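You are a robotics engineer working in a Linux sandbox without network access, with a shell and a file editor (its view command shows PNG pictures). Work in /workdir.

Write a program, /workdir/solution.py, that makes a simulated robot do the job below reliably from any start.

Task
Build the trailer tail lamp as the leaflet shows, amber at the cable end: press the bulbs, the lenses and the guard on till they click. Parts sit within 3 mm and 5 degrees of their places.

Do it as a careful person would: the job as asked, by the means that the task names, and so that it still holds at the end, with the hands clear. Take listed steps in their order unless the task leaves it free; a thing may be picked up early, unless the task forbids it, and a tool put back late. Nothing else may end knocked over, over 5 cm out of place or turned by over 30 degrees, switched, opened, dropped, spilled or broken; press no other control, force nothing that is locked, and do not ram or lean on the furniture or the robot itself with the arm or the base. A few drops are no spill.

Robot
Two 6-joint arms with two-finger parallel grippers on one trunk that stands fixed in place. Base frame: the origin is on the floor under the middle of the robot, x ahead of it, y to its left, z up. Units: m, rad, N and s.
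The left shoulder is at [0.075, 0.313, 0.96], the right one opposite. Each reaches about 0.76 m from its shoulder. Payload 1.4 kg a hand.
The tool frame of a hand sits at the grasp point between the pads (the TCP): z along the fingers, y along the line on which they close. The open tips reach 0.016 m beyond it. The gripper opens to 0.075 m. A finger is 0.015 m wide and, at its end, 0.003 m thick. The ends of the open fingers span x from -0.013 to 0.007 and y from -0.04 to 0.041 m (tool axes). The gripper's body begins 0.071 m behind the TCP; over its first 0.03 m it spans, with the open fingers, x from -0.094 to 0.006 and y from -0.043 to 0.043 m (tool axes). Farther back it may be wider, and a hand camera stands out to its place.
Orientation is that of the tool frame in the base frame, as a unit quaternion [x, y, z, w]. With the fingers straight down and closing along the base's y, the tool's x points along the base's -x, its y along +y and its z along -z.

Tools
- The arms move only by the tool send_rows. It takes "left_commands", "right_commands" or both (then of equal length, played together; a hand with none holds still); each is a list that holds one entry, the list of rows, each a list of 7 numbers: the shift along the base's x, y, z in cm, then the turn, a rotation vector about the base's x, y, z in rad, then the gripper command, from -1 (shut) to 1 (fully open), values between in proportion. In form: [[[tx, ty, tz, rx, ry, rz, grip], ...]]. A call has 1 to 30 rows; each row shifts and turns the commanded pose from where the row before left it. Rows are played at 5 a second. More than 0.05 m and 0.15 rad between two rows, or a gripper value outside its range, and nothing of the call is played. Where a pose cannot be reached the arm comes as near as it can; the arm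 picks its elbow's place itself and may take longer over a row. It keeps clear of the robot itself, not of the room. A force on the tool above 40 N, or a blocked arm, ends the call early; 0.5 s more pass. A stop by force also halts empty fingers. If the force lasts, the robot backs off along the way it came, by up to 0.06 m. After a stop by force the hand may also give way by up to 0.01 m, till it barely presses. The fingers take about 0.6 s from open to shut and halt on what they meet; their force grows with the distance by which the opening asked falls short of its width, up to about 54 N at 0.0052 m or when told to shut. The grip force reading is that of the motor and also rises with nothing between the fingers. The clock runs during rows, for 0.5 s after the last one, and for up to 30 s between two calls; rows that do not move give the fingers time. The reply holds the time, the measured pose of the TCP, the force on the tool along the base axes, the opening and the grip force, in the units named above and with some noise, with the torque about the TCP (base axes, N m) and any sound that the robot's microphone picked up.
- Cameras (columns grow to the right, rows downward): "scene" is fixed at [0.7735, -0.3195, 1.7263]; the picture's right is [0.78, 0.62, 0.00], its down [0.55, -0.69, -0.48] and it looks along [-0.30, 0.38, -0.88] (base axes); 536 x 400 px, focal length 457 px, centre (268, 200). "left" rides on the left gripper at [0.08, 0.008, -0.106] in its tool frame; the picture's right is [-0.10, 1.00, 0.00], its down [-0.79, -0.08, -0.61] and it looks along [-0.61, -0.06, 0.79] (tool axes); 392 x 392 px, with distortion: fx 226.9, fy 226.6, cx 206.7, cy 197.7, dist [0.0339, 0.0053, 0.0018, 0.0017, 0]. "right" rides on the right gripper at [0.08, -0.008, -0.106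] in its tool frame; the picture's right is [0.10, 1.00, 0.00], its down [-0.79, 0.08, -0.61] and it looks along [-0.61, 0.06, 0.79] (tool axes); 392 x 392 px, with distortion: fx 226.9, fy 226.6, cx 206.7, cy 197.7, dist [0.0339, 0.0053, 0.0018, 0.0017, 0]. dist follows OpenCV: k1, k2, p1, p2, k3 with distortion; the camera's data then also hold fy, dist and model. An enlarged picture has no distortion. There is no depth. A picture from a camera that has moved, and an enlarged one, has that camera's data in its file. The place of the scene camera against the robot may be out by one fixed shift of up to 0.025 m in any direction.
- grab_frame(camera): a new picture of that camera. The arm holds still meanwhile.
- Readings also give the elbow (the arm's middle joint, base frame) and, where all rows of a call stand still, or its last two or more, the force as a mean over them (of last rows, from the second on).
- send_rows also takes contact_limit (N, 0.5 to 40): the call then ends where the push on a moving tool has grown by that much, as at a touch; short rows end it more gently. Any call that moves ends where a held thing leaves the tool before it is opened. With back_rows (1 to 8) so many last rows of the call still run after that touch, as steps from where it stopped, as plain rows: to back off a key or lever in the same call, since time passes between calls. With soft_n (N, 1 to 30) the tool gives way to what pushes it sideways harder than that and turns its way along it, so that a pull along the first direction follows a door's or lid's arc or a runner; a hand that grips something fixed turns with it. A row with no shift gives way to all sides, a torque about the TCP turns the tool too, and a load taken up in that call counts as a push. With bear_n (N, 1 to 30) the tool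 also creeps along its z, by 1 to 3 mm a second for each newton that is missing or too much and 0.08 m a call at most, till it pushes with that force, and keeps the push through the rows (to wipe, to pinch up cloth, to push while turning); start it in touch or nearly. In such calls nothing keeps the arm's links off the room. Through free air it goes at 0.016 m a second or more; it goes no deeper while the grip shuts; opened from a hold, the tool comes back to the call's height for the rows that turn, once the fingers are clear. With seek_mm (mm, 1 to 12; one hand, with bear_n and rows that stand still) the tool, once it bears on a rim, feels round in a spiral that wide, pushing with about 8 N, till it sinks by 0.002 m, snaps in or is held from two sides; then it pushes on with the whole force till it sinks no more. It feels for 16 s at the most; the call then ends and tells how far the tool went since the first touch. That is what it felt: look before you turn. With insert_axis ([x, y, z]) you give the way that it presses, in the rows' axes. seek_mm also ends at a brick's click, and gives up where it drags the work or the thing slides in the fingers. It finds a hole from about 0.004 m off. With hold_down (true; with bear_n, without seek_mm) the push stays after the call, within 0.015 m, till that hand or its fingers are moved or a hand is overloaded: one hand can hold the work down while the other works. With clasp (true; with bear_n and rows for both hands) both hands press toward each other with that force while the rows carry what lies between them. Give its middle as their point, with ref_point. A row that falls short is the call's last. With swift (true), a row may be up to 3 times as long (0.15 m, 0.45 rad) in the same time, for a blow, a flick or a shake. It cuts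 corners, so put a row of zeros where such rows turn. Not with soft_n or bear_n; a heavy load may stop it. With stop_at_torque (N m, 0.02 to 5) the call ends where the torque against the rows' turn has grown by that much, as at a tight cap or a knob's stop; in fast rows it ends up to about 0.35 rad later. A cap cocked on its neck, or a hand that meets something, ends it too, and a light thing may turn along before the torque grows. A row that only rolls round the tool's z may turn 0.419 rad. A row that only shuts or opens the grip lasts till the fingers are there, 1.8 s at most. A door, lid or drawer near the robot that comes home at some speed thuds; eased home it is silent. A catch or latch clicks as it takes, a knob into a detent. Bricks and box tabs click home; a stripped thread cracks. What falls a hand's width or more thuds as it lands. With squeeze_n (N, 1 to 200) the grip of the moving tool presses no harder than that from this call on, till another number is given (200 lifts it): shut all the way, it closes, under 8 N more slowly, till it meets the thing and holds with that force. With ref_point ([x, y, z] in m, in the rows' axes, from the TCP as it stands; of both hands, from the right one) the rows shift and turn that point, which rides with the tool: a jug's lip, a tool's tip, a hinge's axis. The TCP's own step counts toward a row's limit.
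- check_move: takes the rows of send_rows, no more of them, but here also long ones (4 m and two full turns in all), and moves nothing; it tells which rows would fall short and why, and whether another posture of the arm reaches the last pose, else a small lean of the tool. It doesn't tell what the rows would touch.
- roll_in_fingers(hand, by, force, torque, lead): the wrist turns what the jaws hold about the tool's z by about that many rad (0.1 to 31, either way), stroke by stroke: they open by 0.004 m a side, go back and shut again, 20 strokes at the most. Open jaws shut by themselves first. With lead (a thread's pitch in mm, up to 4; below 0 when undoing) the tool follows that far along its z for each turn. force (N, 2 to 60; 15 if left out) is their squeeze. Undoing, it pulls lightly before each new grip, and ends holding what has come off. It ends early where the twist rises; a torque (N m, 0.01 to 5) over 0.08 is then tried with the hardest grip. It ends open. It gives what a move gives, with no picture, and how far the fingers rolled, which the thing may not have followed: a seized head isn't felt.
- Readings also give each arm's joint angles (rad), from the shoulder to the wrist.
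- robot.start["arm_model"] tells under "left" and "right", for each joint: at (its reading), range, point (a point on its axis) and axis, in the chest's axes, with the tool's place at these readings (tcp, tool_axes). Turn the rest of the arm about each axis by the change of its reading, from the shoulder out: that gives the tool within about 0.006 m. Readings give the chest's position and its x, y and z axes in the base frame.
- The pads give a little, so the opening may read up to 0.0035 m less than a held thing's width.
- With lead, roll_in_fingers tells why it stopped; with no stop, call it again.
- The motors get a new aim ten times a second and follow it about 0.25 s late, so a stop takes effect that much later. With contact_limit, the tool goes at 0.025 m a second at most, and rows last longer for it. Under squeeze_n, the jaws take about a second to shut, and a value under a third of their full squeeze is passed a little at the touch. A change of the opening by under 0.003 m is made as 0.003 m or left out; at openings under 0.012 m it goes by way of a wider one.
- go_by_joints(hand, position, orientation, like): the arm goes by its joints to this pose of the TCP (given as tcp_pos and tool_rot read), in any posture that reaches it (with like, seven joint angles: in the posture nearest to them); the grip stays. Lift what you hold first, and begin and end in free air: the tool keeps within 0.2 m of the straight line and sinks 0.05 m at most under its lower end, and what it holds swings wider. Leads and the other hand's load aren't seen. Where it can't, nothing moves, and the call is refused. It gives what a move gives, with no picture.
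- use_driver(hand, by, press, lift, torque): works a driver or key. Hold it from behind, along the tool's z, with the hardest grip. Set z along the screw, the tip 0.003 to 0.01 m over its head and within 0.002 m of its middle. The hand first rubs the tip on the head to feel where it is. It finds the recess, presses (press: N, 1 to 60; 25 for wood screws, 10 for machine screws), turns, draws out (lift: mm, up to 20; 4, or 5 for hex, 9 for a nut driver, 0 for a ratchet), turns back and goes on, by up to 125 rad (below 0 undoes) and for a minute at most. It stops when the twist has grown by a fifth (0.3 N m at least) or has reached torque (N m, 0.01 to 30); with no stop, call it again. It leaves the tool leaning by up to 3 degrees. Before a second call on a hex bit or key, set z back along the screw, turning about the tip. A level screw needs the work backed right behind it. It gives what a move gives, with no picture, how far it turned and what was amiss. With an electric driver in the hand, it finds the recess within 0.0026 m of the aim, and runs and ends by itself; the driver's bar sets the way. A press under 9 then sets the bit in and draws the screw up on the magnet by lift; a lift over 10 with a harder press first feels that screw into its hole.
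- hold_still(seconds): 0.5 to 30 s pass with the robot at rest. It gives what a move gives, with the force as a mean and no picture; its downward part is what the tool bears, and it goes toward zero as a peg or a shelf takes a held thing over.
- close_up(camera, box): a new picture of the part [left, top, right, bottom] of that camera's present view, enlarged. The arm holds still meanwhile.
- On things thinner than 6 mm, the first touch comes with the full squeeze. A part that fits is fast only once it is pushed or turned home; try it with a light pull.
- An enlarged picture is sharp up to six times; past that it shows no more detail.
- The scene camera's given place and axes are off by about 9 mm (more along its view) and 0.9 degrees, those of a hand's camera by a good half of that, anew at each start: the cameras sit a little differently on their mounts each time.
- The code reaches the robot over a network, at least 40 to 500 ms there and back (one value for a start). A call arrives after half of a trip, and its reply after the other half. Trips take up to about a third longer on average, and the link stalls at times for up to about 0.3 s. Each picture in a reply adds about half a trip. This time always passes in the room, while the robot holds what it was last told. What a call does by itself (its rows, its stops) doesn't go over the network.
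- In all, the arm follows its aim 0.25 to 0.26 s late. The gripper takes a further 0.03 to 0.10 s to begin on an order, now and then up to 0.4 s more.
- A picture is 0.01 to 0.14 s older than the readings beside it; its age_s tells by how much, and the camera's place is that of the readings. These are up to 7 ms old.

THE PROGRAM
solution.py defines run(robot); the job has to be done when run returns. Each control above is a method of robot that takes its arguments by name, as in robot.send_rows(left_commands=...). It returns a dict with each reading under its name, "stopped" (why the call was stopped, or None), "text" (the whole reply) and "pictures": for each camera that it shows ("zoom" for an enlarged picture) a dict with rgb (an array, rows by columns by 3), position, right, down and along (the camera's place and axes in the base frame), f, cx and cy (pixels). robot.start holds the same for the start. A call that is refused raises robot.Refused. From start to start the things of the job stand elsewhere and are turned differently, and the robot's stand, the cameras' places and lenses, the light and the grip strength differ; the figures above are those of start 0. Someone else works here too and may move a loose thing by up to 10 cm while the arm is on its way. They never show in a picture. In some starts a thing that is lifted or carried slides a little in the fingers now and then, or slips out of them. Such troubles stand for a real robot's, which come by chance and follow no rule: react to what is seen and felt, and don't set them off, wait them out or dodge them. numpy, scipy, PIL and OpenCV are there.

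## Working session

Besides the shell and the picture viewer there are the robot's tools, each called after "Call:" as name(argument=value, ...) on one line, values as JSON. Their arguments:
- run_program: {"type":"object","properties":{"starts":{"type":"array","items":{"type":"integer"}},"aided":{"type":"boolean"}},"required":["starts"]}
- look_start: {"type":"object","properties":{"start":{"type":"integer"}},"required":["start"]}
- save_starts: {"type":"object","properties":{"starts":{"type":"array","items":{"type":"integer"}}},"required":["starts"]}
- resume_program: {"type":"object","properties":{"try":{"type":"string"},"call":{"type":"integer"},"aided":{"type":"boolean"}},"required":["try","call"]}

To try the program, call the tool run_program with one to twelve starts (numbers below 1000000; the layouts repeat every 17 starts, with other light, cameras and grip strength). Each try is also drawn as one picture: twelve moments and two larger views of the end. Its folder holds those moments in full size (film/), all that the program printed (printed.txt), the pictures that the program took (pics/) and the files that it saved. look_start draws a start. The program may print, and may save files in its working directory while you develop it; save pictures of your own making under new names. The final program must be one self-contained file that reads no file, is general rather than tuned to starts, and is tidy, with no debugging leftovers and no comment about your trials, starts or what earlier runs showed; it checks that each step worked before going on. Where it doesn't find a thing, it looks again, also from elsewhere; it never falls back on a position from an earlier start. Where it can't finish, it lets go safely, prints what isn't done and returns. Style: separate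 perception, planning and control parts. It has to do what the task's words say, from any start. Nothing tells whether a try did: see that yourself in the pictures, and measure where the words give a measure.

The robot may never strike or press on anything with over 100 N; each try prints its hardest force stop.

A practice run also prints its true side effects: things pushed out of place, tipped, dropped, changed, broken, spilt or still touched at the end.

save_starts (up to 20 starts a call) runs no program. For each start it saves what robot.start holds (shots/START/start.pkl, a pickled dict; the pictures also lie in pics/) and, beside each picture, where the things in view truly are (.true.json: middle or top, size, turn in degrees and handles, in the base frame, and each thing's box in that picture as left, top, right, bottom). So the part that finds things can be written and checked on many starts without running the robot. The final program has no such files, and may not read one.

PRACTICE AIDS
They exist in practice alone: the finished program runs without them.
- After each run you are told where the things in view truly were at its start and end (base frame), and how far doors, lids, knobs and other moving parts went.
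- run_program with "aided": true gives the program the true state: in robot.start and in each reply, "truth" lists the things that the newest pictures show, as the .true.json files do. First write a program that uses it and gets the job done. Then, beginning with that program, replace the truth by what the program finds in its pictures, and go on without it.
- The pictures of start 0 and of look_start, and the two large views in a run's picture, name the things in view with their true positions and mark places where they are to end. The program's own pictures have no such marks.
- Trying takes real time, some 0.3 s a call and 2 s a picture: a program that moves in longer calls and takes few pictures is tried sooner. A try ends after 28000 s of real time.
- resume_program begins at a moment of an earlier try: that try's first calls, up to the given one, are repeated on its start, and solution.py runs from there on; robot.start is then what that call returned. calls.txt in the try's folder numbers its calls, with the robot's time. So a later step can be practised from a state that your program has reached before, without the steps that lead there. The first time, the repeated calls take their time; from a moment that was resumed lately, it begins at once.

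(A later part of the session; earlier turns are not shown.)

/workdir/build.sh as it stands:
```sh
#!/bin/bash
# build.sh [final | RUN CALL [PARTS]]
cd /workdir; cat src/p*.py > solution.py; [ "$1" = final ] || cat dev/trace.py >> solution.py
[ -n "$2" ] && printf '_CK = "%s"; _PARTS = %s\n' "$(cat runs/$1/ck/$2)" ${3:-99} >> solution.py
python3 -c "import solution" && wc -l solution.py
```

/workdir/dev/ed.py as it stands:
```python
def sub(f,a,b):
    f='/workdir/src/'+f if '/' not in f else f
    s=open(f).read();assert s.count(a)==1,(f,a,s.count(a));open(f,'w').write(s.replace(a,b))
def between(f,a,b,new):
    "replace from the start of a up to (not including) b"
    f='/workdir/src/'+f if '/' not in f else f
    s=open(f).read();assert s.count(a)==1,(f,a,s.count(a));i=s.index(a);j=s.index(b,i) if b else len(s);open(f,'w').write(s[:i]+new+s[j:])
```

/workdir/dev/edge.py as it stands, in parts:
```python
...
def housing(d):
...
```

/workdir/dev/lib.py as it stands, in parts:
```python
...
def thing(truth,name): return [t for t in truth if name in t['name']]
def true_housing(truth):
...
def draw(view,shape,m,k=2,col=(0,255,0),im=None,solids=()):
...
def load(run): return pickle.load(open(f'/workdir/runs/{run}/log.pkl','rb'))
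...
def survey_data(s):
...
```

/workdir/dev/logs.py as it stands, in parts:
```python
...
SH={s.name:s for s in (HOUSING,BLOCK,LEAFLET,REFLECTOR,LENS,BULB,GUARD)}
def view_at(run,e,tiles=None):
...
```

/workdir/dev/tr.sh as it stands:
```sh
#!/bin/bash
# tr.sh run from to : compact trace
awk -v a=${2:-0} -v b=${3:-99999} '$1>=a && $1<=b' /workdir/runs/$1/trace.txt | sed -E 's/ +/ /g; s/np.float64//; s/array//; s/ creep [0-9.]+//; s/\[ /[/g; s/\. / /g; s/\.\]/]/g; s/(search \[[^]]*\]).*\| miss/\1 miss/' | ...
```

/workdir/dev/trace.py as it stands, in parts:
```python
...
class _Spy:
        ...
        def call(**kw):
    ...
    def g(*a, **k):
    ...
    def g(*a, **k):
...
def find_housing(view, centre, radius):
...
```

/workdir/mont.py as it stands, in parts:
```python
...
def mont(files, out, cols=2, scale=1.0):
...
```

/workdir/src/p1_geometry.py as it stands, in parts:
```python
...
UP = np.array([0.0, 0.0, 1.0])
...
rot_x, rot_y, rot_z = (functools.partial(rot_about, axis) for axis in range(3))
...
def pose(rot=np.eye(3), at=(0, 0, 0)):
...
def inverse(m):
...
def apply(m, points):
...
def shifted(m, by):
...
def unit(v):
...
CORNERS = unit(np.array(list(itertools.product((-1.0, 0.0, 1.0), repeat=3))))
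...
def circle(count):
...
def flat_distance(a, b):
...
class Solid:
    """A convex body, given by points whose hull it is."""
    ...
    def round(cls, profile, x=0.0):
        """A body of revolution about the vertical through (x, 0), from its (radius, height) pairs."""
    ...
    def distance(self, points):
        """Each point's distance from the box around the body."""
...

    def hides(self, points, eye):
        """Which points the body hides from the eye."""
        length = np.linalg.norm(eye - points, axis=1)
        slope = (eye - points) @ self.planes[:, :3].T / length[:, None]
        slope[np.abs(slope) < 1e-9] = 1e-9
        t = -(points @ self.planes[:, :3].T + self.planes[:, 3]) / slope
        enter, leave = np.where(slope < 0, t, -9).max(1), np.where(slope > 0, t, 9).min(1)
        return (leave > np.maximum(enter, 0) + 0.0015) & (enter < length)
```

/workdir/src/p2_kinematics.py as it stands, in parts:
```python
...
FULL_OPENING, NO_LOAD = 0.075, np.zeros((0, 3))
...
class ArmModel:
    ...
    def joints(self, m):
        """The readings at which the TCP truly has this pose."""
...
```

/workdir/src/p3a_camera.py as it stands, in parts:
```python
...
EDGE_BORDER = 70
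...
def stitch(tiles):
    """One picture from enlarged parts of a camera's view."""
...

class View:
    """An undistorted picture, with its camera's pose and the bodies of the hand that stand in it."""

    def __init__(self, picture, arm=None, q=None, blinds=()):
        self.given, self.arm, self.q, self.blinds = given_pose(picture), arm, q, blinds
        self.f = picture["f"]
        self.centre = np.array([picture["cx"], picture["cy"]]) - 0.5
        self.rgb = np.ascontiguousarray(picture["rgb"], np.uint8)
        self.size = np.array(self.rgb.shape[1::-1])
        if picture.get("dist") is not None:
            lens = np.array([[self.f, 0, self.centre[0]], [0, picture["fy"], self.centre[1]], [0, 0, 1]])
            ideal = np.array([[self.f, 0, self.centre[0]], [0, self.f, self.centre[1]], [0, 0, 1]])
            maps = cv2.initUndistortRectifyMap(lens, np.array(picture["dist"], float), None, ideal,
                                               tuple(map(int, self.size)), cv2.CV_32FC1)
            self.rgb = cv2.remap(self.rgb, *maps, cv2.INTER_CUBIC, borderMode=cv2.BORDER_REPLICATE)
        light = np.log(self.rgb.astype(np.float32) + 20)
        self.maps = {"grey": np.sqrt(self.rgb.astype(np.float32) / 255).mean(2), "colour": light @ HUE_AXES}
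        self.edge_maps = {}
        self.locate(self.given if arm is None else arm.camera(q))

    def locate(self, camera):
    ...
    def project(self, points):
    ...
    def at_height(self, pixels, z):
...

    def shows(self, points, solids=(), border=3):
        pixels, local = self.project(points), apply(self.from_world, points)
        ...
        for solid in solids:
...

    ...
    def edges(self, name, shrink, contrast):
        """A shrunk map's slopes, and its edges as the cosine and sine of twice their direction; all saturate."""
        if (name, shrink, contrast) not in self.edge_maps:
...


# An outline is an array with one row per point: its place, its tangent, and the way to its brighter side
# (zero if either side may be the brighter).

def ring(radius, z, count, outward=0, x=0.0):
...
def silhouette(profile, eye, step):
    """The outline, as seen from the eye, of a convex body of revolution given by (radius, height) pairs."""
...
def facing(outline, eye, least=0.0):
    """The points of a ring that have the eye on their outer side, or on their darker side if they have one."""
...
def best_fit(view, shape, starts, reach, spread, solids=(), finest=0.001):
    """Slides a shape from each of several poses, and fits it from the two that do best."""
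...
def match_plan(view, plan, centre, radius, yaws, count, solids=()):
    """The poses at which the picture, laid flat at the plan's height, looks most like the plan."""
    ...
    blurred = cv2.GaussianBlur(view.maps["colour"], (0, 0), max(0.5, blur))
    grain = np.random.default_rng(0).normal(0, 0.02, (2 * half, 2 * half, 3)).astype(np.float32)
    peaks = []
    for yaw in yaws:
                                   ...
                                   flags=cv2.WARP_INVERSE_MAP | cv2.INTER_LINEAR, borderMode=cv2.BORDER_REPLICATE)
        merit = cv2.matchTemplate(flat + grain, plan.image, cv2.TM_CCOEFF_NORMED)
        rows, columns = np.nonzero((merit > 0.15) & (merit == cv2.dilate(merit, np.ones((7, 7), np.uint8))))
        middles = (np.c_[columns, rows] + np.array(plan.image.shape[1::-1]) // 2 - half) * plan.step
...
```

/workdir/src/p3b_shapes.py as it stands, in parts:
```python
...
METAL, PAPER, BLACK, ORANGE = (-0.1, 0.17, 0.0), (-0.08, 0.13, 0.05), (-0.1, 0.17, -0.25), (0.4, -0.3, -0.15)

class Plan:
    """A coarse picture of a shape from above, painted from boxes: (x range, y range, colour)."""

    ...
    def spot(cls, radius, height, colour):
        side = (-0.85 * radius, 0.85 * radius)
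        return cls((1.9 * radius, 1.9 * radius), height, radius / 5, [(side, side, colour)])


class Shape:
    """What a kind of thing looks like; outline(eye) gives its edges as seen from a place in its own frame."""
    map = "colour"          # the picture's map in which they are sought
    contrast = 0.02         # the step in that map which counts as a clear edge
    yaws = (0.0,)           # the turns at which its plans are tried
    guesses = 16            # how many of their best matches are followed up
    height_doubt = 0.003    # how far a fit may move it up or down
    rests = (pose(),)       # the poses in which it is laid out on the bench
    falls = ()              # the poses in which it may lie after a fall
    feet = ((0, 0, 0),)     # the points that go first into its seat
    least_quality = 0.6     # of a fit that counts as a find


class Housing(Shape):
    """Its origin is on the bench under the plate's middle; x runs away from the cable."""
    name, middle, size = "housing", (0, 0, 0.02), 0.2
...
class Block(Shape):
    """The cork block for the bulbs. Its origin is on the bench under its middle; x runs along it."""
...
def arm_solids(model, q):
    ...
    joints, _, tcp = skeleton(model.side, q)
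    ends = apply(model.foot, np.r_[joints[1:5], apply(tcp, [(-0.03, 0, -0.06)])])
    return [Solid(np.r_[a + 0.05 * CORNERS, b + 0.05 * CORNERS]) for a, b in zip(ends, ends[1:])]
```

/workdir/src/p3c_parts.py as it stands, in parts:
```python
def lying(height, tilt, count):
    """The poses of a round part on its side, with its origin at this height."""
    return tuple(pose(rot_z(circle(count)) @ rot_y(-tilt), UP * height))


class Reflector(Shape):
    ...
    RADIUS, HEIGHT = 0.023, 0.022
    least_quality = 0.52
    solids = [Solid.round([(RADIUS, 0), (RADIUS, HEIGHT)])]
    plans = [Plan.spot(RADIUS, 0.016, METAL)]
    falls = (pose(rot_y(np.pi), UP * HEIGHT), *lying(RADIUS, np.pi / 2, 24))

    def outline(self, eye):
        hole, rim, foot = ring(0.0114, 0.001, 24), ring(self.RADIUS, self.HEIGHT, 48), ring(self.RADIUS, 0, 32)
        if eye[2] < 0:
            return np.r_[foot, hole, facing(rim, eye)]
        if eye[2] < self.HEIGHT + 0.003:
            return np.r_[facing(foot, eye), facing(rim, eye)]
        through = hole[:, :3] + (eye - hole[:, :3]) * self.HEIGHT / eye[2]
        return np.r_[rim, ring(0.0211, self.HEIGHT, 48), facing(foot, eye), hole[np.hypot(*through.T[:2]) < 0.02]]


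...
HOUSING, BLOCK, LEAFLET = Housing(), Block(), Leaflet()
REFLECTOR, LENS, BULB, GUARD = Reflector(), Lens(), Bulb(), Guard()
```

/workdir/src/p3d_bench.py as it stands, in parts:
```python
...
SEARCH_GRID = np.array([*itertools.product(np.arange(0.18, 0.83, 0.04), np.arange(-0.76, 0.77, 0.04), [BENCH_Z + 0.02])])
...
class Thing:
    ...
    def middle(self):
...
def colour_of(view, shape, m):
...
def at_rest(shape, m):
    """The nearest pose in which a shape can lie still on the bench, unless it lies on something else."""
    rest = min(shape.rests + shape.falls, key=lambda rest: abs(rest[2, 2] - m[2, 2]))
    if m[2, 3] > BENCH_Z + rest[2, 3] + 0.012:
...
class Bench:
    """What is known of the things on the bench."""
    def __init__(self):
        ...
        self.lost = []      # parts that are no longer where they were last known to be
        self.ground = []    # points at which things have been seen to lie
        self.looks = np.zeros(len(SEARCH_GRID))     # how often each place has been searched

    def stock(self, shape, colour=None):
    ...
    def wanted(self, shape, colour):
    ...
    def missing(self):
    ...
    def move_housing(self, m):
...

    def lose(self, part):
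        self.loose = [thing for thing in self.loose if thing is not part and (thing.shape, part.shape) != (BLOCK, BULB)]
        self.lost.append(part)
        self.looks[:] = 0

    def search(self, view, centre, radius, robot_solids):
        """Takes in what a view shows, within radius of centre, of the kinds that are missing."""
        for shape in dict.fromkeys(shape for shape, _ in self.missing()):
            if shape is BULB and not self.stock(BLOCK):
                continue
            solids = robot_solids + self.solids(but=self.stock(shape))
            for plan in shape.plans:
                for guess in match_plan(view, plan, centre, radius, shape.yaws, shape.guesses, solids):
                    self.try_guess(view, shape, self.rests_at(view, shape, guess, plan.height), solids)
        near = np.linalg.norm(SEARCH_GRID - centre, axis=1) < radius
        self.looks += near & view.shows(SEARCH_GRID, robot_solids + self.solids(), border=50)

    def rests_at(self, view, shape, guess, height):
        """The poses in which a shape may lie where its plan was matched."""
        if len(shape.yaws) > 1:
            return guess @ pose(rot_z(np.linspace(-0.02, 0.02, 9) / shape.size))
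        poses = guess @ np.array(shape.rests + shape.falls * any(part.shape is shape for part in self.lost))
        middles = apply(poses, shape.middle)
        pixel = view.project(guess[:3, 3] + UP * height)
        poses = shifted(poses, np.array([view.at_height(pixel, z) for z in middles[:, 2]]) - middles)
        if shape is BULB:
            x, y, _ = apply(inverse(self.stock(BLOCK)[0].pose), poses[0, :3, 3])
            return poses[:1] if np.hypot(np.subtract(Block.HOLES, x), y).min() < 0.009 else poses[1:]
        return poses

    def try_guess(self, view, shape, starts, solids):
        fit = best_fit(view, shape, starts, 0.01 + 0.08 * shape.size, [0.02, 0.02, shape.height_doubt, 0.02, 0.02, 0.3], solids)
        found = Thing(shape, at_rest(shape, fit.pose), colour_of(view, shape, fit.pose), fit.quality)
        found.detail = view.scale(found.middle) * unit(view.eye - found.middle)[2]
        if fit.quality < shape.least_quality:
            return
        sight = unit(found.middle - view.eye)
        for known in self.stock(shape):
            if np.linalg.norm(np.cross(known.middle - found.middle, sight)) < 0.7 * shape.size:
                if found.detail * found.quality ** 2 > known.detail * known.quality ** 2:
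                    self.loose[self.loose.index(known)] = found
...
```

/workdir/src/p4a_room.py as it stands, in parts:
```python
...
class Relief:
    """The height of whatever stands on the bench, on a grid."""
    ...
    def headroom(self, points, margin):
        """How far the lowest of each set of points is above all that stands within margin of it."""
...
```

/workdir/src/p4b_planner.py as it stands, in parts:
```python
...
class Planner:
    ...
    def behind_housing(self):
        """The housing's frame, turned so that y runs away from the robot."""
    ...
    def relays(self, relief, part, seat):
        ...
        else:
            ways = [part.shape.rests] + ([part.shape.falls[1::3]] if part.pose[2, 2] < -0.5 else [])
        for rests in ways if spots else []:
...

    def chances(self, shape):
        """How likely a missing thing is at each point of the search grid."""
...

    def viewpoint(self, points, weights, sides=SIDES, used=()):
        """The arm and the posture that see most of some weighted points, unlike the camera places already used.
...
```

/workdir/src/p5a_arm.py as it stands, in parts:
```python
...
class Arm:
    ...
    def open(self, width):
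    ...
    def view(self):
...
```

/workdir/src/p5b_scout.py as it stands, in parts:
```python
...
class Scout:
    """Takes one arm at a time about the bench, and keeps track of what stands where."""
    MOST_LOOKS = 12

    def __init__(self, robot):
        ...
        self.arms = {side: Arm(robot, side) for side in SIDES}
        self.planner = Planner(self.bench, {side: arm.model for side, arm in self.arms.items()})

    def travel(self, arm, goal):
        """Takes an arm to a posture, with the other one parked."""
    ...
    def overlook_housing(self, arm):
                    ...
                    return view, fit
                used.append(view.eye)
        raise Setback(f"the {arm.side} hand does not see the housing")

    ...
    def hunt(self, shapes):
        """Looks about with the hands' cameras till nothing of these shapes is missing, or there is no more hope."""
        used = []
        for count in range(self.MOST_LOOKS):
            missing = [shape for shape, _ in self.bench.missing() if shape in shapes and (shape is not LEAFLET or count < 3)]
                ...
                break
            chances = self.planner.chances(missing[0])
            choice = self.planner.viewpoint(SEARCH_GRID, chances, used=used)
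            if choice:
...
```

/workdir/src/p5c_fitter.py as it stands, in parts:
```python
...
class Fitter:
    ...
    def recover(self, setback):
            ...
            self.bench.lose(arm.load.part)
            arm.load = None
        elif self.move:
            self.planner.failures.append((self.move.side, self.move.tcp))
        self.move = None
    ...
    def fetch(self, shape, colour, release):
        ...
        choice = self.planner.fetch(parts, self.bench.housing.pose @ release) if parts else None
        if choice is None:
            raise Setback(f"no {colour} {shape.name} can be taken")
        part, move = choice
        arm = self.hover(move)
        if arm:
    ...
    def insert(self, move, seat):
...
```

View /workdir/v/a.png

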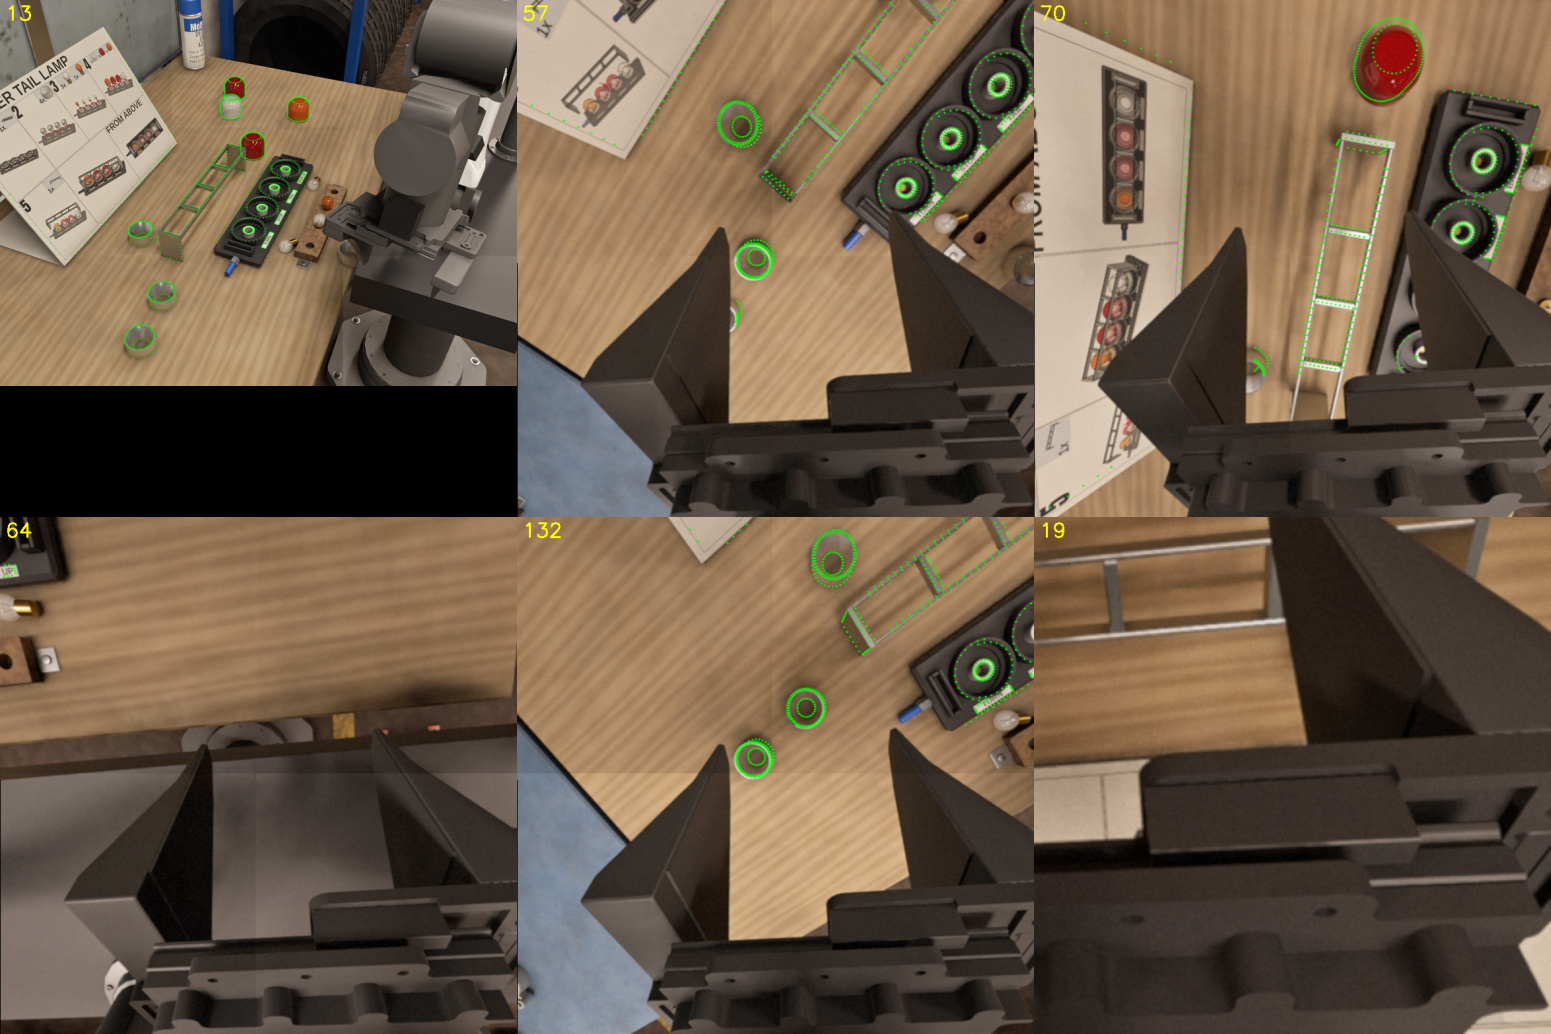

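```bash
cd /workdir/dev && export OMP_NUM_THREADS=1 && (python3 t34.py 17 18 19 20 21 22 23 24 25 > /tmp/a.txt & python3 t34.py 26 27 28 29 30 31 32 33 > /tmp/b.txt; wait); cat /tmp/a.txt /tmp/b.txt | grep -v housing | sed 's/0\././g' | cut -c1-200; for r in ../runs/01[56]*; do python3 -c "
import json;d=json.load(open('$r/pics/000_scene.json'));print([round(v,2) for v in d['position']],end=' ')"; done
```

```text
    leaf .96? .53?    bloc .89? .36?    guar .91* .57    lens .88* .87* .84* .79* .42 .39    refl .76* .74* .71* .69* .25 .22    bulb .89* .82* .82* .81* .46 .45
    leaf .94? .25?    bloc .87? .31?    guar .87* .53    lens .90* .88* .85* .73* .38 .27    refl .76* .74* .73* .71* .29 .27    bulb .90* .83* .83* .76* .58 .54
    leaf .91? .58?    bloc .89? .60?    guar .90* .59    lens .90* .88* .87* .77* .34 .33    refl .82* .79* .77* .74* .35 .28    bulb .92* .87* .85* .77* .47 .46
    leaf .91? .65?    bloc .46? .40?    guar .77* .53    lens .88* .86* .84* .83* .39 .38    refl .77* .74* .72* .42 .36 .35    bulb 
    leaf .90? .80?    bloc .28? .27?    guar .88* .59    lens .93* .72* .37 .34 .33 .31    refl .76* .73* .71* .25 .21 .19    bulb 
    leaf .89? .70?    bloc .57? .37?    guar .83* .56    lens .91* .90* .88* .85* .38 .35    refl .75* .74* .73* .64* .33 .31    bulb 
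    leaf .88? .52?    bloc .40? .36?    guar .86* .57    lens .91* .89* .86* .81* .33 .29    refl .73* .43* .39 .32 .31 .27    bulb 
    leaf .86? .57?    bloc .82? .28?    guar .91* .56    lens .90* .84* .83* .80* .33 .31    refl .76* .75* .75* .72* .29 .28    bulb .90* .84* .83* .80* .53* .47
    leaf .93? .56?    bloc .83? .35?    guar .83* .51    lens .89* .89* .86* .79* .38 .33    refl .89* .84* .80* .56* .28 .27    bulb .97* .85* .81* .80* .55 .54
    leaf .96? .54?    bloc .85? .58?    guar .94* .62    lens .87* .86* .82* .79* .43 .40    refl .75* .74* .73* .73* .33 .30    bulb .89* .88* .82* .79* .47 .45
    leaf .90? .55?    bloc .88? .27?    guar .89* .55    lens .88* .87* .83* .79* .35 .31    refl .75* .73* .72* .68* .31 .22    bulb .87* .86* .86* .77* .49 .48
    leaf .89? .53?    bloc .88? .35?    guar .86* .56    lens .91* .89* .88* .82* .39 .33    refl .77* .75* .72* .72* .31 .29    bulb .88* .82* .82* .76* .63 .50
[0.62, -0.51, 1.6] [0.03, 0.45, 1.58] [0.92, -0.65, 1.42] [-0.02, -0.94, 1.49] [-0.27, -0.83, 1.8] [0.31, -1.02, 1.39] [-0.05, -1.59, 1.82] [-0.07, -0.8, 1.55] [0.1, 0.93, 1.43] [-0.19, 1.25, 1.8] [0.09, -1.05, 1.39] [-0.22, -1.19, 1.59] [0.79, -0.66, 1.5] [0.35, 0.1, 1.81] [0.68, -1.04, 2.15] [0.76, -0.71, 1.52] [0.7, -0.69, 1.44] Traceback (most recent call last):
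  File "/workdir/dev/t34.py", line 19, in <module>
    B=Bench();B.move_housing(fit.pose);v.locate(B.housing.pose@inverse(fit.pose)@v.pose);CAND=[]
                             ^^^^^^^^
AttributeError: 'NoneType' object has no attribute 'pose'
```

```bash
cd /workdir && python3 - <<'E'
import sys; sys.path.insert(0,'dev')
from ed import *
# shapes
between('p3b_shapes.py','    ends = apply(model.foot, np.r_[joints[1:5]',None,'''    ends = apply(model.foot, np.r_[joints[1:5], apply(tcp, [(-0.03, 0, -0.06), (0.06, 0, -0.11), (0, 0, -0.02)])])
    return [Solid(np.r_[a + 0.05 * CORNERS, b + 0.05 * CORNERS]) for a, b in zip(ends, ends[1:])]
''')
sub('p3b_shapes.py','''    falls = ()              # the poses in which it may lie after a fall''','''    falls = ()              # the ways in which it may lie after a fall, each a stack of poses''')
sub('p3c_parts.py','''    return tuple(pose(rot_z(circle(count)) @ rot_y(-tilt), UP * height))
''','''    return pose(rot_z(circle(count)) @ rot_y(-tilt), UP * height)


def upside_down(height):
    return pose(rot_y(np.pi), [UP * height])
''')
sub('p3c_parts.py','''    falls = (pose(rot_y(np.pi), UP * HEIGHT), *lying(RADIUS, np.pi / 2, 24))

    def outline(self, eye):
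        hole, rim, foot = ring(0.0114, 0.001, 24), ring(self.RADIUS, self.HEIGHT, 48), ring(self.RADIUS, 0, 32)
        if eye[2] < 0:
            return np.r_[foot, hole, facing(rim, eye)]
        if eye[2] < self.HEIGHT + 0.003:
            return np.r_[facing(foot, eye), facing(rim, eye)]
        through = hole[:, :3] + (eye - hole[:, :3]) * self.HEIGHT / eye[2]
        return np.r_[rim, ring(0.0211, self.HEIGHT, 48), facing(foot, eye), hole[np.hypot(*through.T[:2]) < 0.02]]
''','''    falls = (upside_down(HEIGHT), lying(RADIUS, np.pi / 2, 24))

    def outline(self, eye):
        hole, rim, foot = ring(0.0114, 0.001, 24), ring(self.RADIUS, self.HEIGHT, 48), ring(self.RADIUS, 0, 32)
        sides = silhouette([(self.RADIUS, 0), (self.RADIUS, self.HEIGHT)], eye, 0.002)
        sides = sides[(np.abs(sides[:, 5]) > 0.9) & (abs(unit(eye)[2]) < 0.55)]
        if eye[2] < 0:
            return np.r_[foot, hole, facing(rim, eye), sides]
        if eye[2] < self.HEIGHT + 0.003:
            return np.r_[facing(foot, eye), facing(rim, eye), sides]
        through = hole[:, :3] + (eye - hole[:, :3]) * self.HEIGHT / eye[2]
        return np.r_[rim, ring(0.0211, self.HEIGHT, 48), facing(foot, eye), hole[np.hypot(*through.T[:2]) < 0.02], sides]
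''')
sub('p3c_parts.py','''    falls = (pose(rot_y(np.pi), UP * HEIGHT), *lying(RADIUS, np.pi / 2, 24))
''','''    falls = (upside_down(HEIGHT), lying(RADIUS, np.pi / 2, 24))
''')
# bench
sub('p3d_bench.py','min(shape.rests + shape.falls, key=','min(itertools.chain(shape.rests, *shape.falls), key=')
sub('p3d_bench.py','''        self.ground = []    # points''','''        self.phantoms = []  # finds that a closer look did not bear out
        self.ground = []    # points''')
sub('p3d_bench.py','''np.zeros(len(SEARCH_GRID))     # how often each place has been searched''','''np.zeros(len(SEARCH_GRID))     # how well each place has been searched''')
between('p3d_bench.py','    def lose(self, part):',None,'''    def lose(self, part):
        """Notes that a part is not where it was thought to be. The block is sought anew along with a bulb."""
        if part in self.loose:
            self.phantoms.append(part)
        self.loose = [thing for thing in self.loose if thing is not part and (thing.shape, part.shape) != (BLOCK, BULB)]
        self.lost.append(part)
        self.looks[:] = 0

    def search(self, view, centre, radius, robot_solids):
        """Takes in what a view shows, within radius of centre, of the kinds that are missing."""
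        for shape in dict.fromkeys(shape for shape, _ in self.missing()):
            if shape is BULB and not self.stock(BLOCK):
                continue
            solids = robot_solids + self.solids(but=self.stock(shape))
            for plan in shape.plans:
                for guess in match_plan(view, plan, centre, radius, shape.yaws, shape.guesses, solids):
                    finds = [self.try_guess(view, shape, starts, solids, odds)
                             for starts, odds in self.rests_at(view, shape, guess, plan.height)]
                    self.take_in(view, max(finds, key=lambda find: find.quality))
        seen = (np.linalg.norm(SEARCH_GRID - centre, axis=1) < radius) & view.shows(SEARCH_GRID, self.solids())
        for offset in rot_z(circle(4)) @ (0.03, 0, 0):
            seen &= view.shows(SEARCH_GRID + offset, robot_solids, border=10)
        self.looks += seen * np.minimum(1, view.detail(SEARCH_GRID) / 900) ** 2

    def rests_at(self, view, shape, guess, height):
        """The ways in which a shape may lie where its plan was matched: stacks of poses, each with its odds."""
        def under_sight(rests):
            poses = guess @ np.array(rests)
            middles = apply(poses, shape.middle)
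            return shifted(poses, view.at_height(view.project(guess[:3, 3] + UP * height), middles[:, 2:]) - middles)

        if len(shape.yaws) > 1:
            return [(guess @ pose(rot_z(np.linspace(-0.02, 0.02, 9) / shape.size)), 1)]
        poses = under_sight(shape.rests)
        if shape is BULB:
            x, y, _ = apply(inverse(self.stock(BLOCK)[0].pose), poses[0, :3, 3])
            poses = poses[:1] if np.hypot(np.subtract(Block.HOLES, x), y).min() < 0.009 else poses[1:]
        falls = shape.falls if any(part.shape is shape for part in self.lost) else ()
        return [(poses, 1), *((under_sight(way), 0.82) for way in falls)]

    def try_guess(self, view, shape, starts, solids, odds):
        fit = best_fit(view, shape, starts, 0.01 + 0.08 * shape.size, [0.02, 0.02, shape.height_doubt, 0.02, 0.02, 0.3], solids)
        found = Thing(shape, at_rest(shape, fit.pose), colour_of(view, shape, fit.pose), fit.quality * odds)
        found.detail = view.detail(found.middle)
        if any(other.shape is shape and other.quality > found.quality - 0.05
               and np.linalg.norm(other.middle - found.middle) < 0.5 * shape.size for other in self.phantoms):
            found.quality *= 0.8
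        if shape.size < 0.05 and any(solid.distance(found.middle) < 0.005 and solid.depth(found.middle) > -0.005
                                     for solid in solids):
            found.quality *= 0.6
        return found

    def take_in(self, view, found):
        """Adds a find that is good enough, unless a better one of the same thing or enough of its kind are known."""
        shape, sight = found.shape, unit(found.middle - view.eye)
        if found.quality < shape.least_quality:
            return
        for known in self.stock(shape):
            if np.linalg.norm(np.cross(known.middle - found.middle, sight)) < 0.7 * shape.size:
                if found.detail * found.quality ** 2 > known.detail * known.quality ** 2:
                    self.loose[self.loose.index(known)] = found
                return
        self.loose.append(found)
        self.ground.append(found.pose[:2, 3])
        rivals = self.stock(shape, found.colour)
        if len(rivals) > self.wanted(shape, found.colour):
            self.loose.remove(min(rivals, key=lambda thing: thing.quality))
''')
sub('p3d_bench.py','''any(solid.distance(found.middle) < 0.005 and solid.depth(found.middle) > -0.005
                                     for solid in solids):''','''any(solid.holds(found.middle, 0.3 * shape.size) for solid in solids):''')
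sub('p1_geometry.py','''    def hides(self, points, eye):''','''    def holds(self, point, margin):
        """Whether a point lies in the body, or within margin of it."""
        return (self.planes[:, :3] @ point + self.planes[:, 3]).max() < margin

    def hides(self, points, eye):''')
sub('p3a_camera.py','''    def shows(self, points, solids=(), border=3):''','''    def detail(self, points):
        """Pixels per metre at points of a level plane, along the way in which it is foreshortened."""
        return self.f * (self.eye - points)[..., 2] / ((self.eye - points) ** 2).sum(-1)

    def shows(self, points, solids=(), border=3):''')
# planner
sub('p4b_planner.py','[part.shape.falls[1::3]]','[part.shape.falls[1][::3]]')
between('p4b_planner.py','    def chances(self, shape):','    def viewpoint(','''    def chances(self, shapes):
        """How likely it is that a missing thing of one of these shapes is at each point of the search grid."""
        bench, chances = self.bench, 0
        for shape in shapes:
            hints, spread = [thing.middle for thing in bench.lost if thing.shape is shape], 0.07
            if not hints and shape in (LEAFLET, GUARD, BLOCK, BULB):
                hints = [apply(self.behind_housing(), (0, {LEAFLET: 0.25, GUARD: 0.11}.get(shape, -0.11), 0))]
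                spread = 0.1
            elif not hints:
                hints, spread = [thing.middle for thing in [bench.housing, *bench.stock(shape)]], 0.13
            prior = np.exp(-np.linalg.norm(SEARCH_GRID[:, None] - hints, axis=2).min(1) / spread)
            chances = chances + prior / prior.sum()
        free = Relief(bench.solids(but=bench.stock(GUARD))).headroom(SEARCH_GRID[:, None], 0.01) > -0.03
        return chances * free * 0.1 ** bench.looks

''')
# scout
sub('p5b_scout.py','''        used = []
        for count in range(self.MOST_LOOKS):''','''        for count in range(self.MOST_LOOKS):''')
sub('p5b_scout.py','''            chances = self.planner.chances(missing[0])
            choice = self.planner.viewpoint(SEARCH_GRID, chances, used=used)''','''            chances = self.planner.chances(set(missing))
            choice = self.planner.viewpoint(SEARCH_GRID, chances, used=self.lookouts[-8:])''')
sub('p5b_scout.py','''                used.append(view.eye)
            self.bench.looks += 0.5 * (chances > 0.5 * chances.max())''','''                self.lookouts.append(view.eye)
            self.bench.looks += 0.2 * (chances > 0.5 * chances.max())''')
sub('p5b_scout.py','''for side, arm in self.arms.items()})
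''','''for side, arm in self.arms.items()})
        self.lookouts = []      # the places from which the bench has been searched
''')
sub('p5b_scout.py','MOST_LOOKS = 12','MOST_LOOKS = 14')
# fitter
sub('p5c_fitter.py','''            arm.load = None
        elif self.move:''','''            arm.load = None
            arm.open(FULL_OPENING / 2)
        elif self.move:''')
sub('p5c_fitter.py','''        if choice is None:
            raise''','''        if choice is None:
            for part in parts:
                self.bench.lose(part)
            raise''')
E
grep -n "chances(set" src/*.py; sed -i 's/self.planner.chances(set(missing))/self.planner.chances(dict.fromkeys(missing))/' src/p5b_scout.py; ./build.sh; for s in 17 20 25; do echo == $s; W=200 dev/tr.sh 021_start$s | grep -A3 "LOST" | grep -v "fit \|FETCH"; done
```

```text
src/p5b_scout.py:107:            chances = self.planner.chances(set(missing))
2098 solution.py
== 17
 102 !!! LOST reflector [441.5 343.8 740 ]
 107 search [453 354 760] miss [] cpu 0
== 20
 217 !!! LOST reflector [636.1 -280 772.2]
 222 search [626 -280 760] miss [] cpu 1
 222 !!! SETBACK no reflector can be taken
== 25
 183 !!! LOST reflector [453.4 492.1 740 ]
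 189 search [458 484 760] miss ['reflector', 'block', 'bulbamber', 'bulbclear'] cpu 1
 195 search [458 630 760] miss ['reflector', 'block', 'bulbamber', 'bulbclear'] cpu 2
 200 search [565 390 760] miss ['reflector', 'block', 'bulbamber', 'bulbclear'] cpu 1
```

```bash
cd /workdir/dev && export OMP_NUM_THREADS=1 && cat > t36.py <<'E'
"t36.py shape run:call... : candidates of a lost shape in logged search views"
from logs import *
sh=SH[sys.argv[1]];ims=[]
for a in sys.argv[2:]:
    run,c=a.split(':');e=[e for e in load(run) if e['call']==int(c) and 'search' in e][0];v=view_at(run,e)
    B=Bench();B.move_housing(e['things'][0][1]);B.loose=[Thing(SH[n],m) for n,m in e['things'][1:] if n!=sh.name];B.lost=[Thing(sh,pose())]
    B.missing=lambda:[(sh,'')];C=[];tg=B.try_guess
    B.try_guess=lambda *a:(C.append(tg(*a)),C[-1])[1]
    t=time.time();B.search(v,e['search'],.35,[]);C.sort(key=lambda t:-t.quality);keep=[]
    for f in C:
        if all(flat_distance(f.middle,g.middle)>.015 or abs(f.pose[2,2]-g.pose[2,2])>.5 for g in keep): keep.append(f)
    print(a,'%.0fs'%(time.time()-t),' '.join('%.2f(%d,%d,%d)'%(f.quality,*f.middle[:2]*1000,round(f.pose[2,2])) for f in keep[:9]))
    if e['truth']: print('   true',[np.round(np.array(t['centre'])*1000).tolist() for t in thing(e['truth'],sh.name)])
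    im=draw(v,None,None,1)
    for f in B.stock(sh): draw(v,sh,f.pose,1,im=im)
    ims.append(im)
mont(ims,'/workdir/v/a.png',3,.6)
E
python3 t36.py reflector 021_start17:107 021_start20:222 021_start25:189 021_start25:195 021_start25:200 021_start25:57
```

```text
021_start17:107 1s 0.63(563,470,1) 0.59(504,390,1) 0.49(508,289,0) 0.42(505,390,0) 0.36(505,390,-1) 0.34(567,473,0) 0.29(575,477,-1) 0.16(490,269,-1) 0.13(495,270,1)
   true [[525.0, 489.0, 751.0], [391.0, 206.0, 769.0], [469.0, 408.0, 751.0], [437.0, 156.0, 769.0]]
021_start20:222 2s 0.65(643,-283,1) 0.63(649,-284,0) 0.41(643,-282,-1) 0.26(932,-185,1) 0.25(564,-280,0) 0.17(695,-328,1) 0.17(962,-183,0) 0.15(712,-464,0) 0.15(980,-174,-1)
   true [[435.0, -252.0, 769.0], [633.0, -257.0, 751.0], [437.0, -388.0, 769.0], [436.0, -320.0, 769.0]]
021_start25:189 0s 0.64(527,436,1) 0.37(528,434,-1) 0.26(527,443,0) 0.20(476,357,0) 0.03(489,365,1) 0.03(488,353,-1)
   true [[190.0, 290.0, 751.0], [531.0, 452.0, 751.0], [572.0, 392.0, 751.0], [379.0, 322.0, 769.0]]
021_start25:195 1s 0.16(506,825,0) 0.13(573,825,0) 0.13(502,825,1) 0.13(443,825,0) 0.12(590,827,1) 0.12(376,830,-1) 0.11(510,827,-1) 0.11(383,826,1) 0.10(441,827,-1)
   true [[190.0, 290.0, 751.0], [531.0, 452.0, 751.0], [572.0, 392.0, 751.0], [379.0, 322.0, 769.0]]
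021_start25:200 0s 0.74(567,376,1) 0.49(567,376,-1) 0.28(559,376,0) 0.28(493,213,0) 0.08(481,211,1) 0.05(480,212,-1)
   true [[190.0, 290.0, 751.0], [531.0, 452.0, 751.0], [572.0, 392.0, 751.0], [379.0, 322.0, 769.0]]
021_start25:57 1s 0.63(453,495,1) 0.54(570,376,1) 0.50(452,494,-1) 0.42(569,375,-1) 0.32(560,378,0) 0.30(453,492,0) 0.16(476,248,0) 0.10(489,257,1) 0.05(488,253,-1)
   true [[190.0, 290.0, 751.0], [459.0, 507.0, 751.0], [572.0, 392.0, 751.0], [445.0, 596.0, 751.0]]
```

View /workdir/v/a.png

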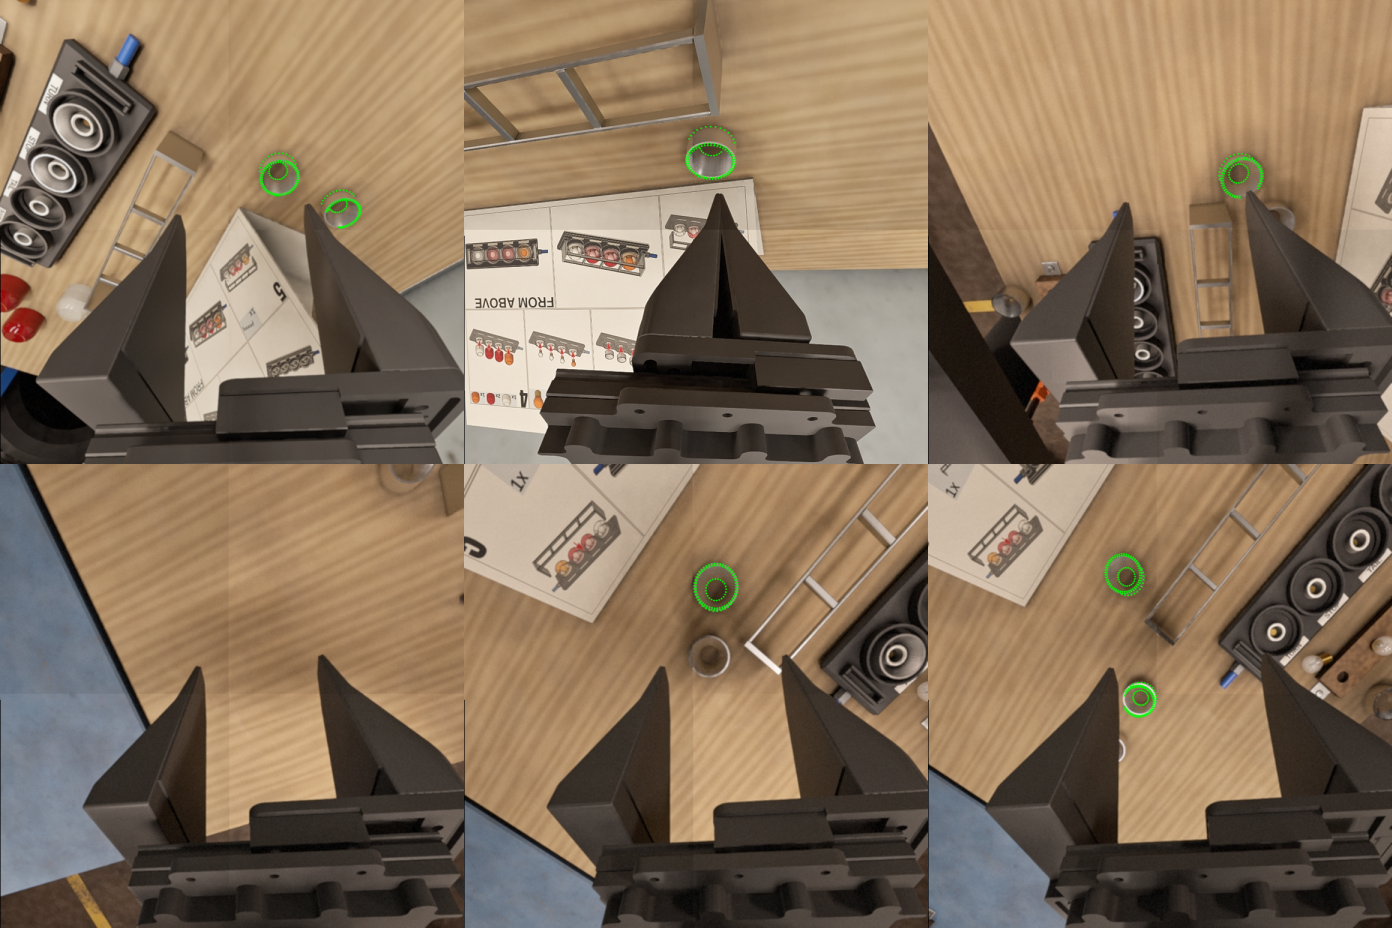

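```bash
cd /workdir && python3 - <<'E'
import sys; sys.path.insert(0,'dev')
from ed import *
sub('p3a_camera.py','''class View:
''','''def edge_maps(image, contrast):
    """An image's slopes, and its edges as the cosine and sine of twice their direction; all saturate."""
    gy, gx = np.gradient(np.atleast_3d(cv2.GaussianBlur(image, (0, 0), 0.8)) / contrast, axis=(0, 1))
    energy = (gx * gx + gy * gy).sum(2) + 0.25
    return np.tanh(gx[..., 0] / 3), np.tanh(gy[..., 0] / 3), (gx * gx - gy * gy).sum(2) / energy, 2 * (gx * gy).sum(2) / energy


class View:
''')
between('p3a_camera.py','''        """A shrunk map's slopes''','''

# An outline is''','''        """The edge maps of a shrunk map, with a border."""
        if (name, shrink, contrast) not in self.known_edges:
            image = cv2.resize(self.maps[name], None, fx=shrink, fy=shrink, interpolation=cv2.INTER_AREA)
            self.known_edges[name, shrink, contrast] = [np.pad(m, EDGE_BORDER) for m in edge_maps(image, contrast)]
        return self.known_edges[name, shrink, contrast]
''')
sub('p3a_camera.py','self.edge_maps = {}','self.known_edges = {}')
sub('p3a_camera.py','''    grain = np.random.default_rng(0).normal(0, 0.02, (2 * half, 2 * half, 3)).astype(np.float32)
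''','')
sub('p3a_camera.py','''        merit = cv2.matchTemplate(flat + grain, plan.image, cv2.TM_CCOEFF_NORMED)
''','''        merit = plan.match(flat)
''')
sub('p3b_shapes.py','''        return cls((1.9 * radius, 1.9 * radius), height, radius / 5, [(side, side, colour)])
''','''        return cls((1.9 * radius, 1.9 * radius), height, radius / 5, [(side, side, colour)])

    def match(self, flat):
        return cv2.matchTemplate(flat + grain(flat.shape), self.image, cv2.TM_CCOEFF_NORMED)


class Rim:
    """A plan that is only a round edge, of any colour."""

    def __init__(self, radius, height):
        self.height, self.step = height, radius / 16
        y, x = np.mgrid[-20:21, -20:21]
        band, direction = np.exp(-0.5 * ((np.hypot(x, y) - 16) / 1.5) ** 2), np.arctan2(y, x)
        self.image = np.float32(np.dstack([np.cos(2 * direction) * band, np.sin(2 * direction) * band]) / band.sum())

    def match(self, flat):
        return cv2.matchTemplate(np.dstack(edge_maps(flat, 0.015)[2:]), self.image, cv2.TM_CCORR)
''')
sub('p3b_shapes.py','''class Plan:
''','''@functools.lru_cache(maxsize=1)
def grain(size):
    """Faint noise, which keeps a blank part of a picture from matching anything."""
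    return np.random.default_rng(0).normal(0, 0.02, size).astype(np.float32)


class Plan:
''')
sub('p3c_parts.py','plans = [Plan.spot(RADIUS, 0.016, METAL)]','plans = [Rim(0.022, HEIGHT), Plan.spot(RADIUS, 0.016, METAL)]')
sub('p3c_parts.py','least_quality = 0.52','least_quality = 0.48')
sub('p3d_bench.py','''        if any(other.shape is shape and other.quality > found.quality - 0.05
               and np.linalg.norm(other.middle - found.middle) < 0.5 * shape.size for other in self.phantoms):
            found.quality *= 0.8
''','''        if any(other.shape is shape and other.pose[:3, 2] @ found.pose[:3, 2] > 0.8
               and np.linalg.norm(other.middle - found.middle) < 0.5 * shape.size for other in self.phantoms):
            found.quality *= 0.8
''')
sub('p3d_bench.py','''        return [(poses, 1), *((under_sight(way), 0.82) for way in falls)]''','''        return [(poses, 1), *((under_sight(way), min(0.92, 0.76 + 0.04 * self.searches)) for way in falls)]''')
sub('p3d_bench.py','''        self.looks[:] = 0
''','''        self.looks[:] = self.searches = 0
''')
sub('p3d_bench.py','''how well each place has been searched
''','''how well each place has been searched
        self.searches = 0   # since the last loss; the more there were, the likelier it is that the part has fallen over
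''')
sub('p3d_bench.py','''/ 900) ** 2
''','''/ 900) ** 2
        self.searches += 1
''')
E
cd dev; export OMP_NUM_THREADS=1; python3 t36.py reflector 021_start17:107 021_start20:222 021_start25:189 021_start25:195 021_start25:200 021_start25:57 021_start25:132 021_start25:13| grep -v true; python3 t34.py 20 23 25 30 31 32 33 | grep -v housing | sed 's/0\././g' | cut -c1-200
```

```text
021_start17:107 4s 0.63(563,470,1) 0.59(504,390,1) 0.45(508,289,0) 0.39(505,390,0) 0.38(574,202,0) 0.38(624,132,0) 0.35(505,390,-1) 0.35(568,179,0) 0.31(567,473,0)
021_start20:222 5s 0.82(641,-282,1) 0.58(649,-284,0) 0.38(643,-282,-1) 0.26(704,-252,0) 0.26(932,-185,1) 0.26(687,-265,1) 0.23(564,-280,0) 0.21(575,-482,1) 0.19(653,-325,1)
021_start25:189 3s 0.64(527,436,1) 0.59(184,273,1) 0.35(185,274,-1) 0.34(528,434,-1) 0.31(517,427,0) 0.29(199,282,0) 0.28(476,353,0) 0.27(411,344,0) 0.27(479,257,0)
021_start25:195 4s 0.16(385,780,1) 0.15(506,825,0) 0.14(503,770,0) 0.14(413,770,0) 0.14(478,770,0) 0.13(570,770,0) 0.13(502,825,1) 0.13(383,826,1) 0.13(587,770,0)
021_start25:200 3s 0.75(526,436,1) 0.74(567,376,1) 0.46(567,376,-1) 0.36(526,436,-1) 0.29(492,368,0) 0.28(477,413,0) 0.27(528,437,0) 0.26(559,376,0) 0.26(492,265,0)
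021_start25:57 3s 0.69(568,376,1) 0.63(453,495,1) 0.56(184,274,1) 0.46(452,494,-1) 0.43(476,381,0) 0.41(476,293,0) 0.40(185,274,-1) 0.39(569,375,-1) 0.37(181,273,0)
021_start25:132 4s 0.66(567,375,1) 0.64(440,581,1) 0.64(453,491,1) 0.49(453,491,-1) 0.49(438,582,-1) 0.32(671,484,0) 0.32(568,375,-1) 0.30(443,573,0) 0.30(417,604,0)
021_start25:13 4s 0.81(566,374,1) 0.78(453,489,1) 0.51(573,366,0) 0.47(185,271,1) 0.44(460,68,1) 0.42(566,374,-1) 0.41(453,490,-1) 0.35(258,306,1) 0.35(418,-122,1)
    leaf .91? .65?    bloc .46? .40?    guar .77* .53    lens .88* .86* .84* .83* .39 .38    refl .77* .74* .73* .55 .42 .37    bulb 
    leaf .95? .51?    bloc .56? .46?    guar .92* .56    lens .88* .87* .86* .76* .37 .30    refl .79* .77* .75* .52 .50 .48    bulb 
    leaf .92?    bloc .33? .26?    guar .90* .54    lens .92* .92* .81* .72* .38 .35    refl .80* .78* .78* .45 .36 .35    bulb 
    leaf .93? .56?    bloc .83? .35?    guar .83* .51    lens .89* .89* .86* .79* .38 .33    refl .89* .84* .81* .80* .39 .30    bulb .97* .85* .81* .80* .55 .54
    leaf .96? .54?    bloc .85? .58?    guar .94* .62    lens .87* .86* .82* .79* .43 .40    refl .78* .75* .74* .73* .36 .33    bulb .89* .88* .82* .79* .47 .45
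    leaf .90? .55?    bloc .88? .27?    guar .89* .55    lens .88* .87* .83* .79* .35 .31    refl .73* .73* .72* .68* .47 .35    bulb .87* .86* .86* .77* .49 .48
    leaf .89? .53?    bloc .88? .35?    guar .86* .56    lens .91* .89* .88* .82* .39 .33    refl .76* .73* .72* .72* .49 .43    bulb .88* .82* .82* .76* .63 .50
```

```bash
cd /workdir/dev && export OMP_NUM_THREADS=1 && cat > t37.py <<'E'
from logs import *
ims=[]
for s in map(int,sys.argv[1:]):
    d=survey_data(s);v=View(stitch(d['tiles']));H=true_housing(d['layout']);fit=find_housing(v,(.45,0),.55)
    B=Bench();B.move_housing(fit.pose);v.locate(B.housing.pose@inverse(fit.pose)@v.pose);C=[];tg=B.try_guess
    B.try_guess=lambda *a:(C.append(tg(*a)),C[-1])[1]
    B.search(v,B.housing.middle,.62,[]);T=B.housing.pose@inverse(H);P=[apply(T,t['centre']) for t in thing(d['layout'],'reflector')]
    C=sorted([f for f in C if f.shape is REFLECTOR and min(flat_distance(p,f.middle) for p in P)>.022],key=lambda f:-f.quality)[:3]
    for f in C:
        im=draw(v,REFLECTOR,f.pose,2);u=np.clip((v.project(f.middle)*2).astype(int),120,v.size*2-120);im=im[u[1]-120:u[1]+120,u[0]-120:u[0]+120].copy()
        cv2.putText(im,'%d %.2f'%(s,f.quality),(4,20),0,.7,(0,255,255),2);ims.append(im)
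mont(ims,'/workdir/v/a.png',6,.9)
E
python3 t37.py 20 23 32 33
```

```text
(no output)
```

View /workdir/v/a.png

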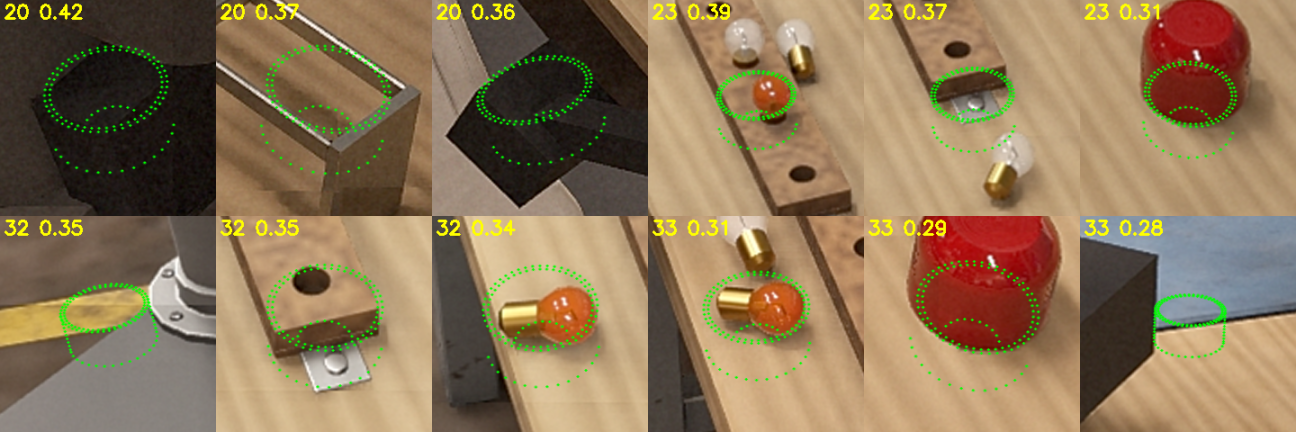

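```bash
cd /workdir && sed -i 's/least_quality = 0.48/least_quality = 0.5/' src/p3c_parts.py && ./build.sh
```

```text
2124 solution.py
```

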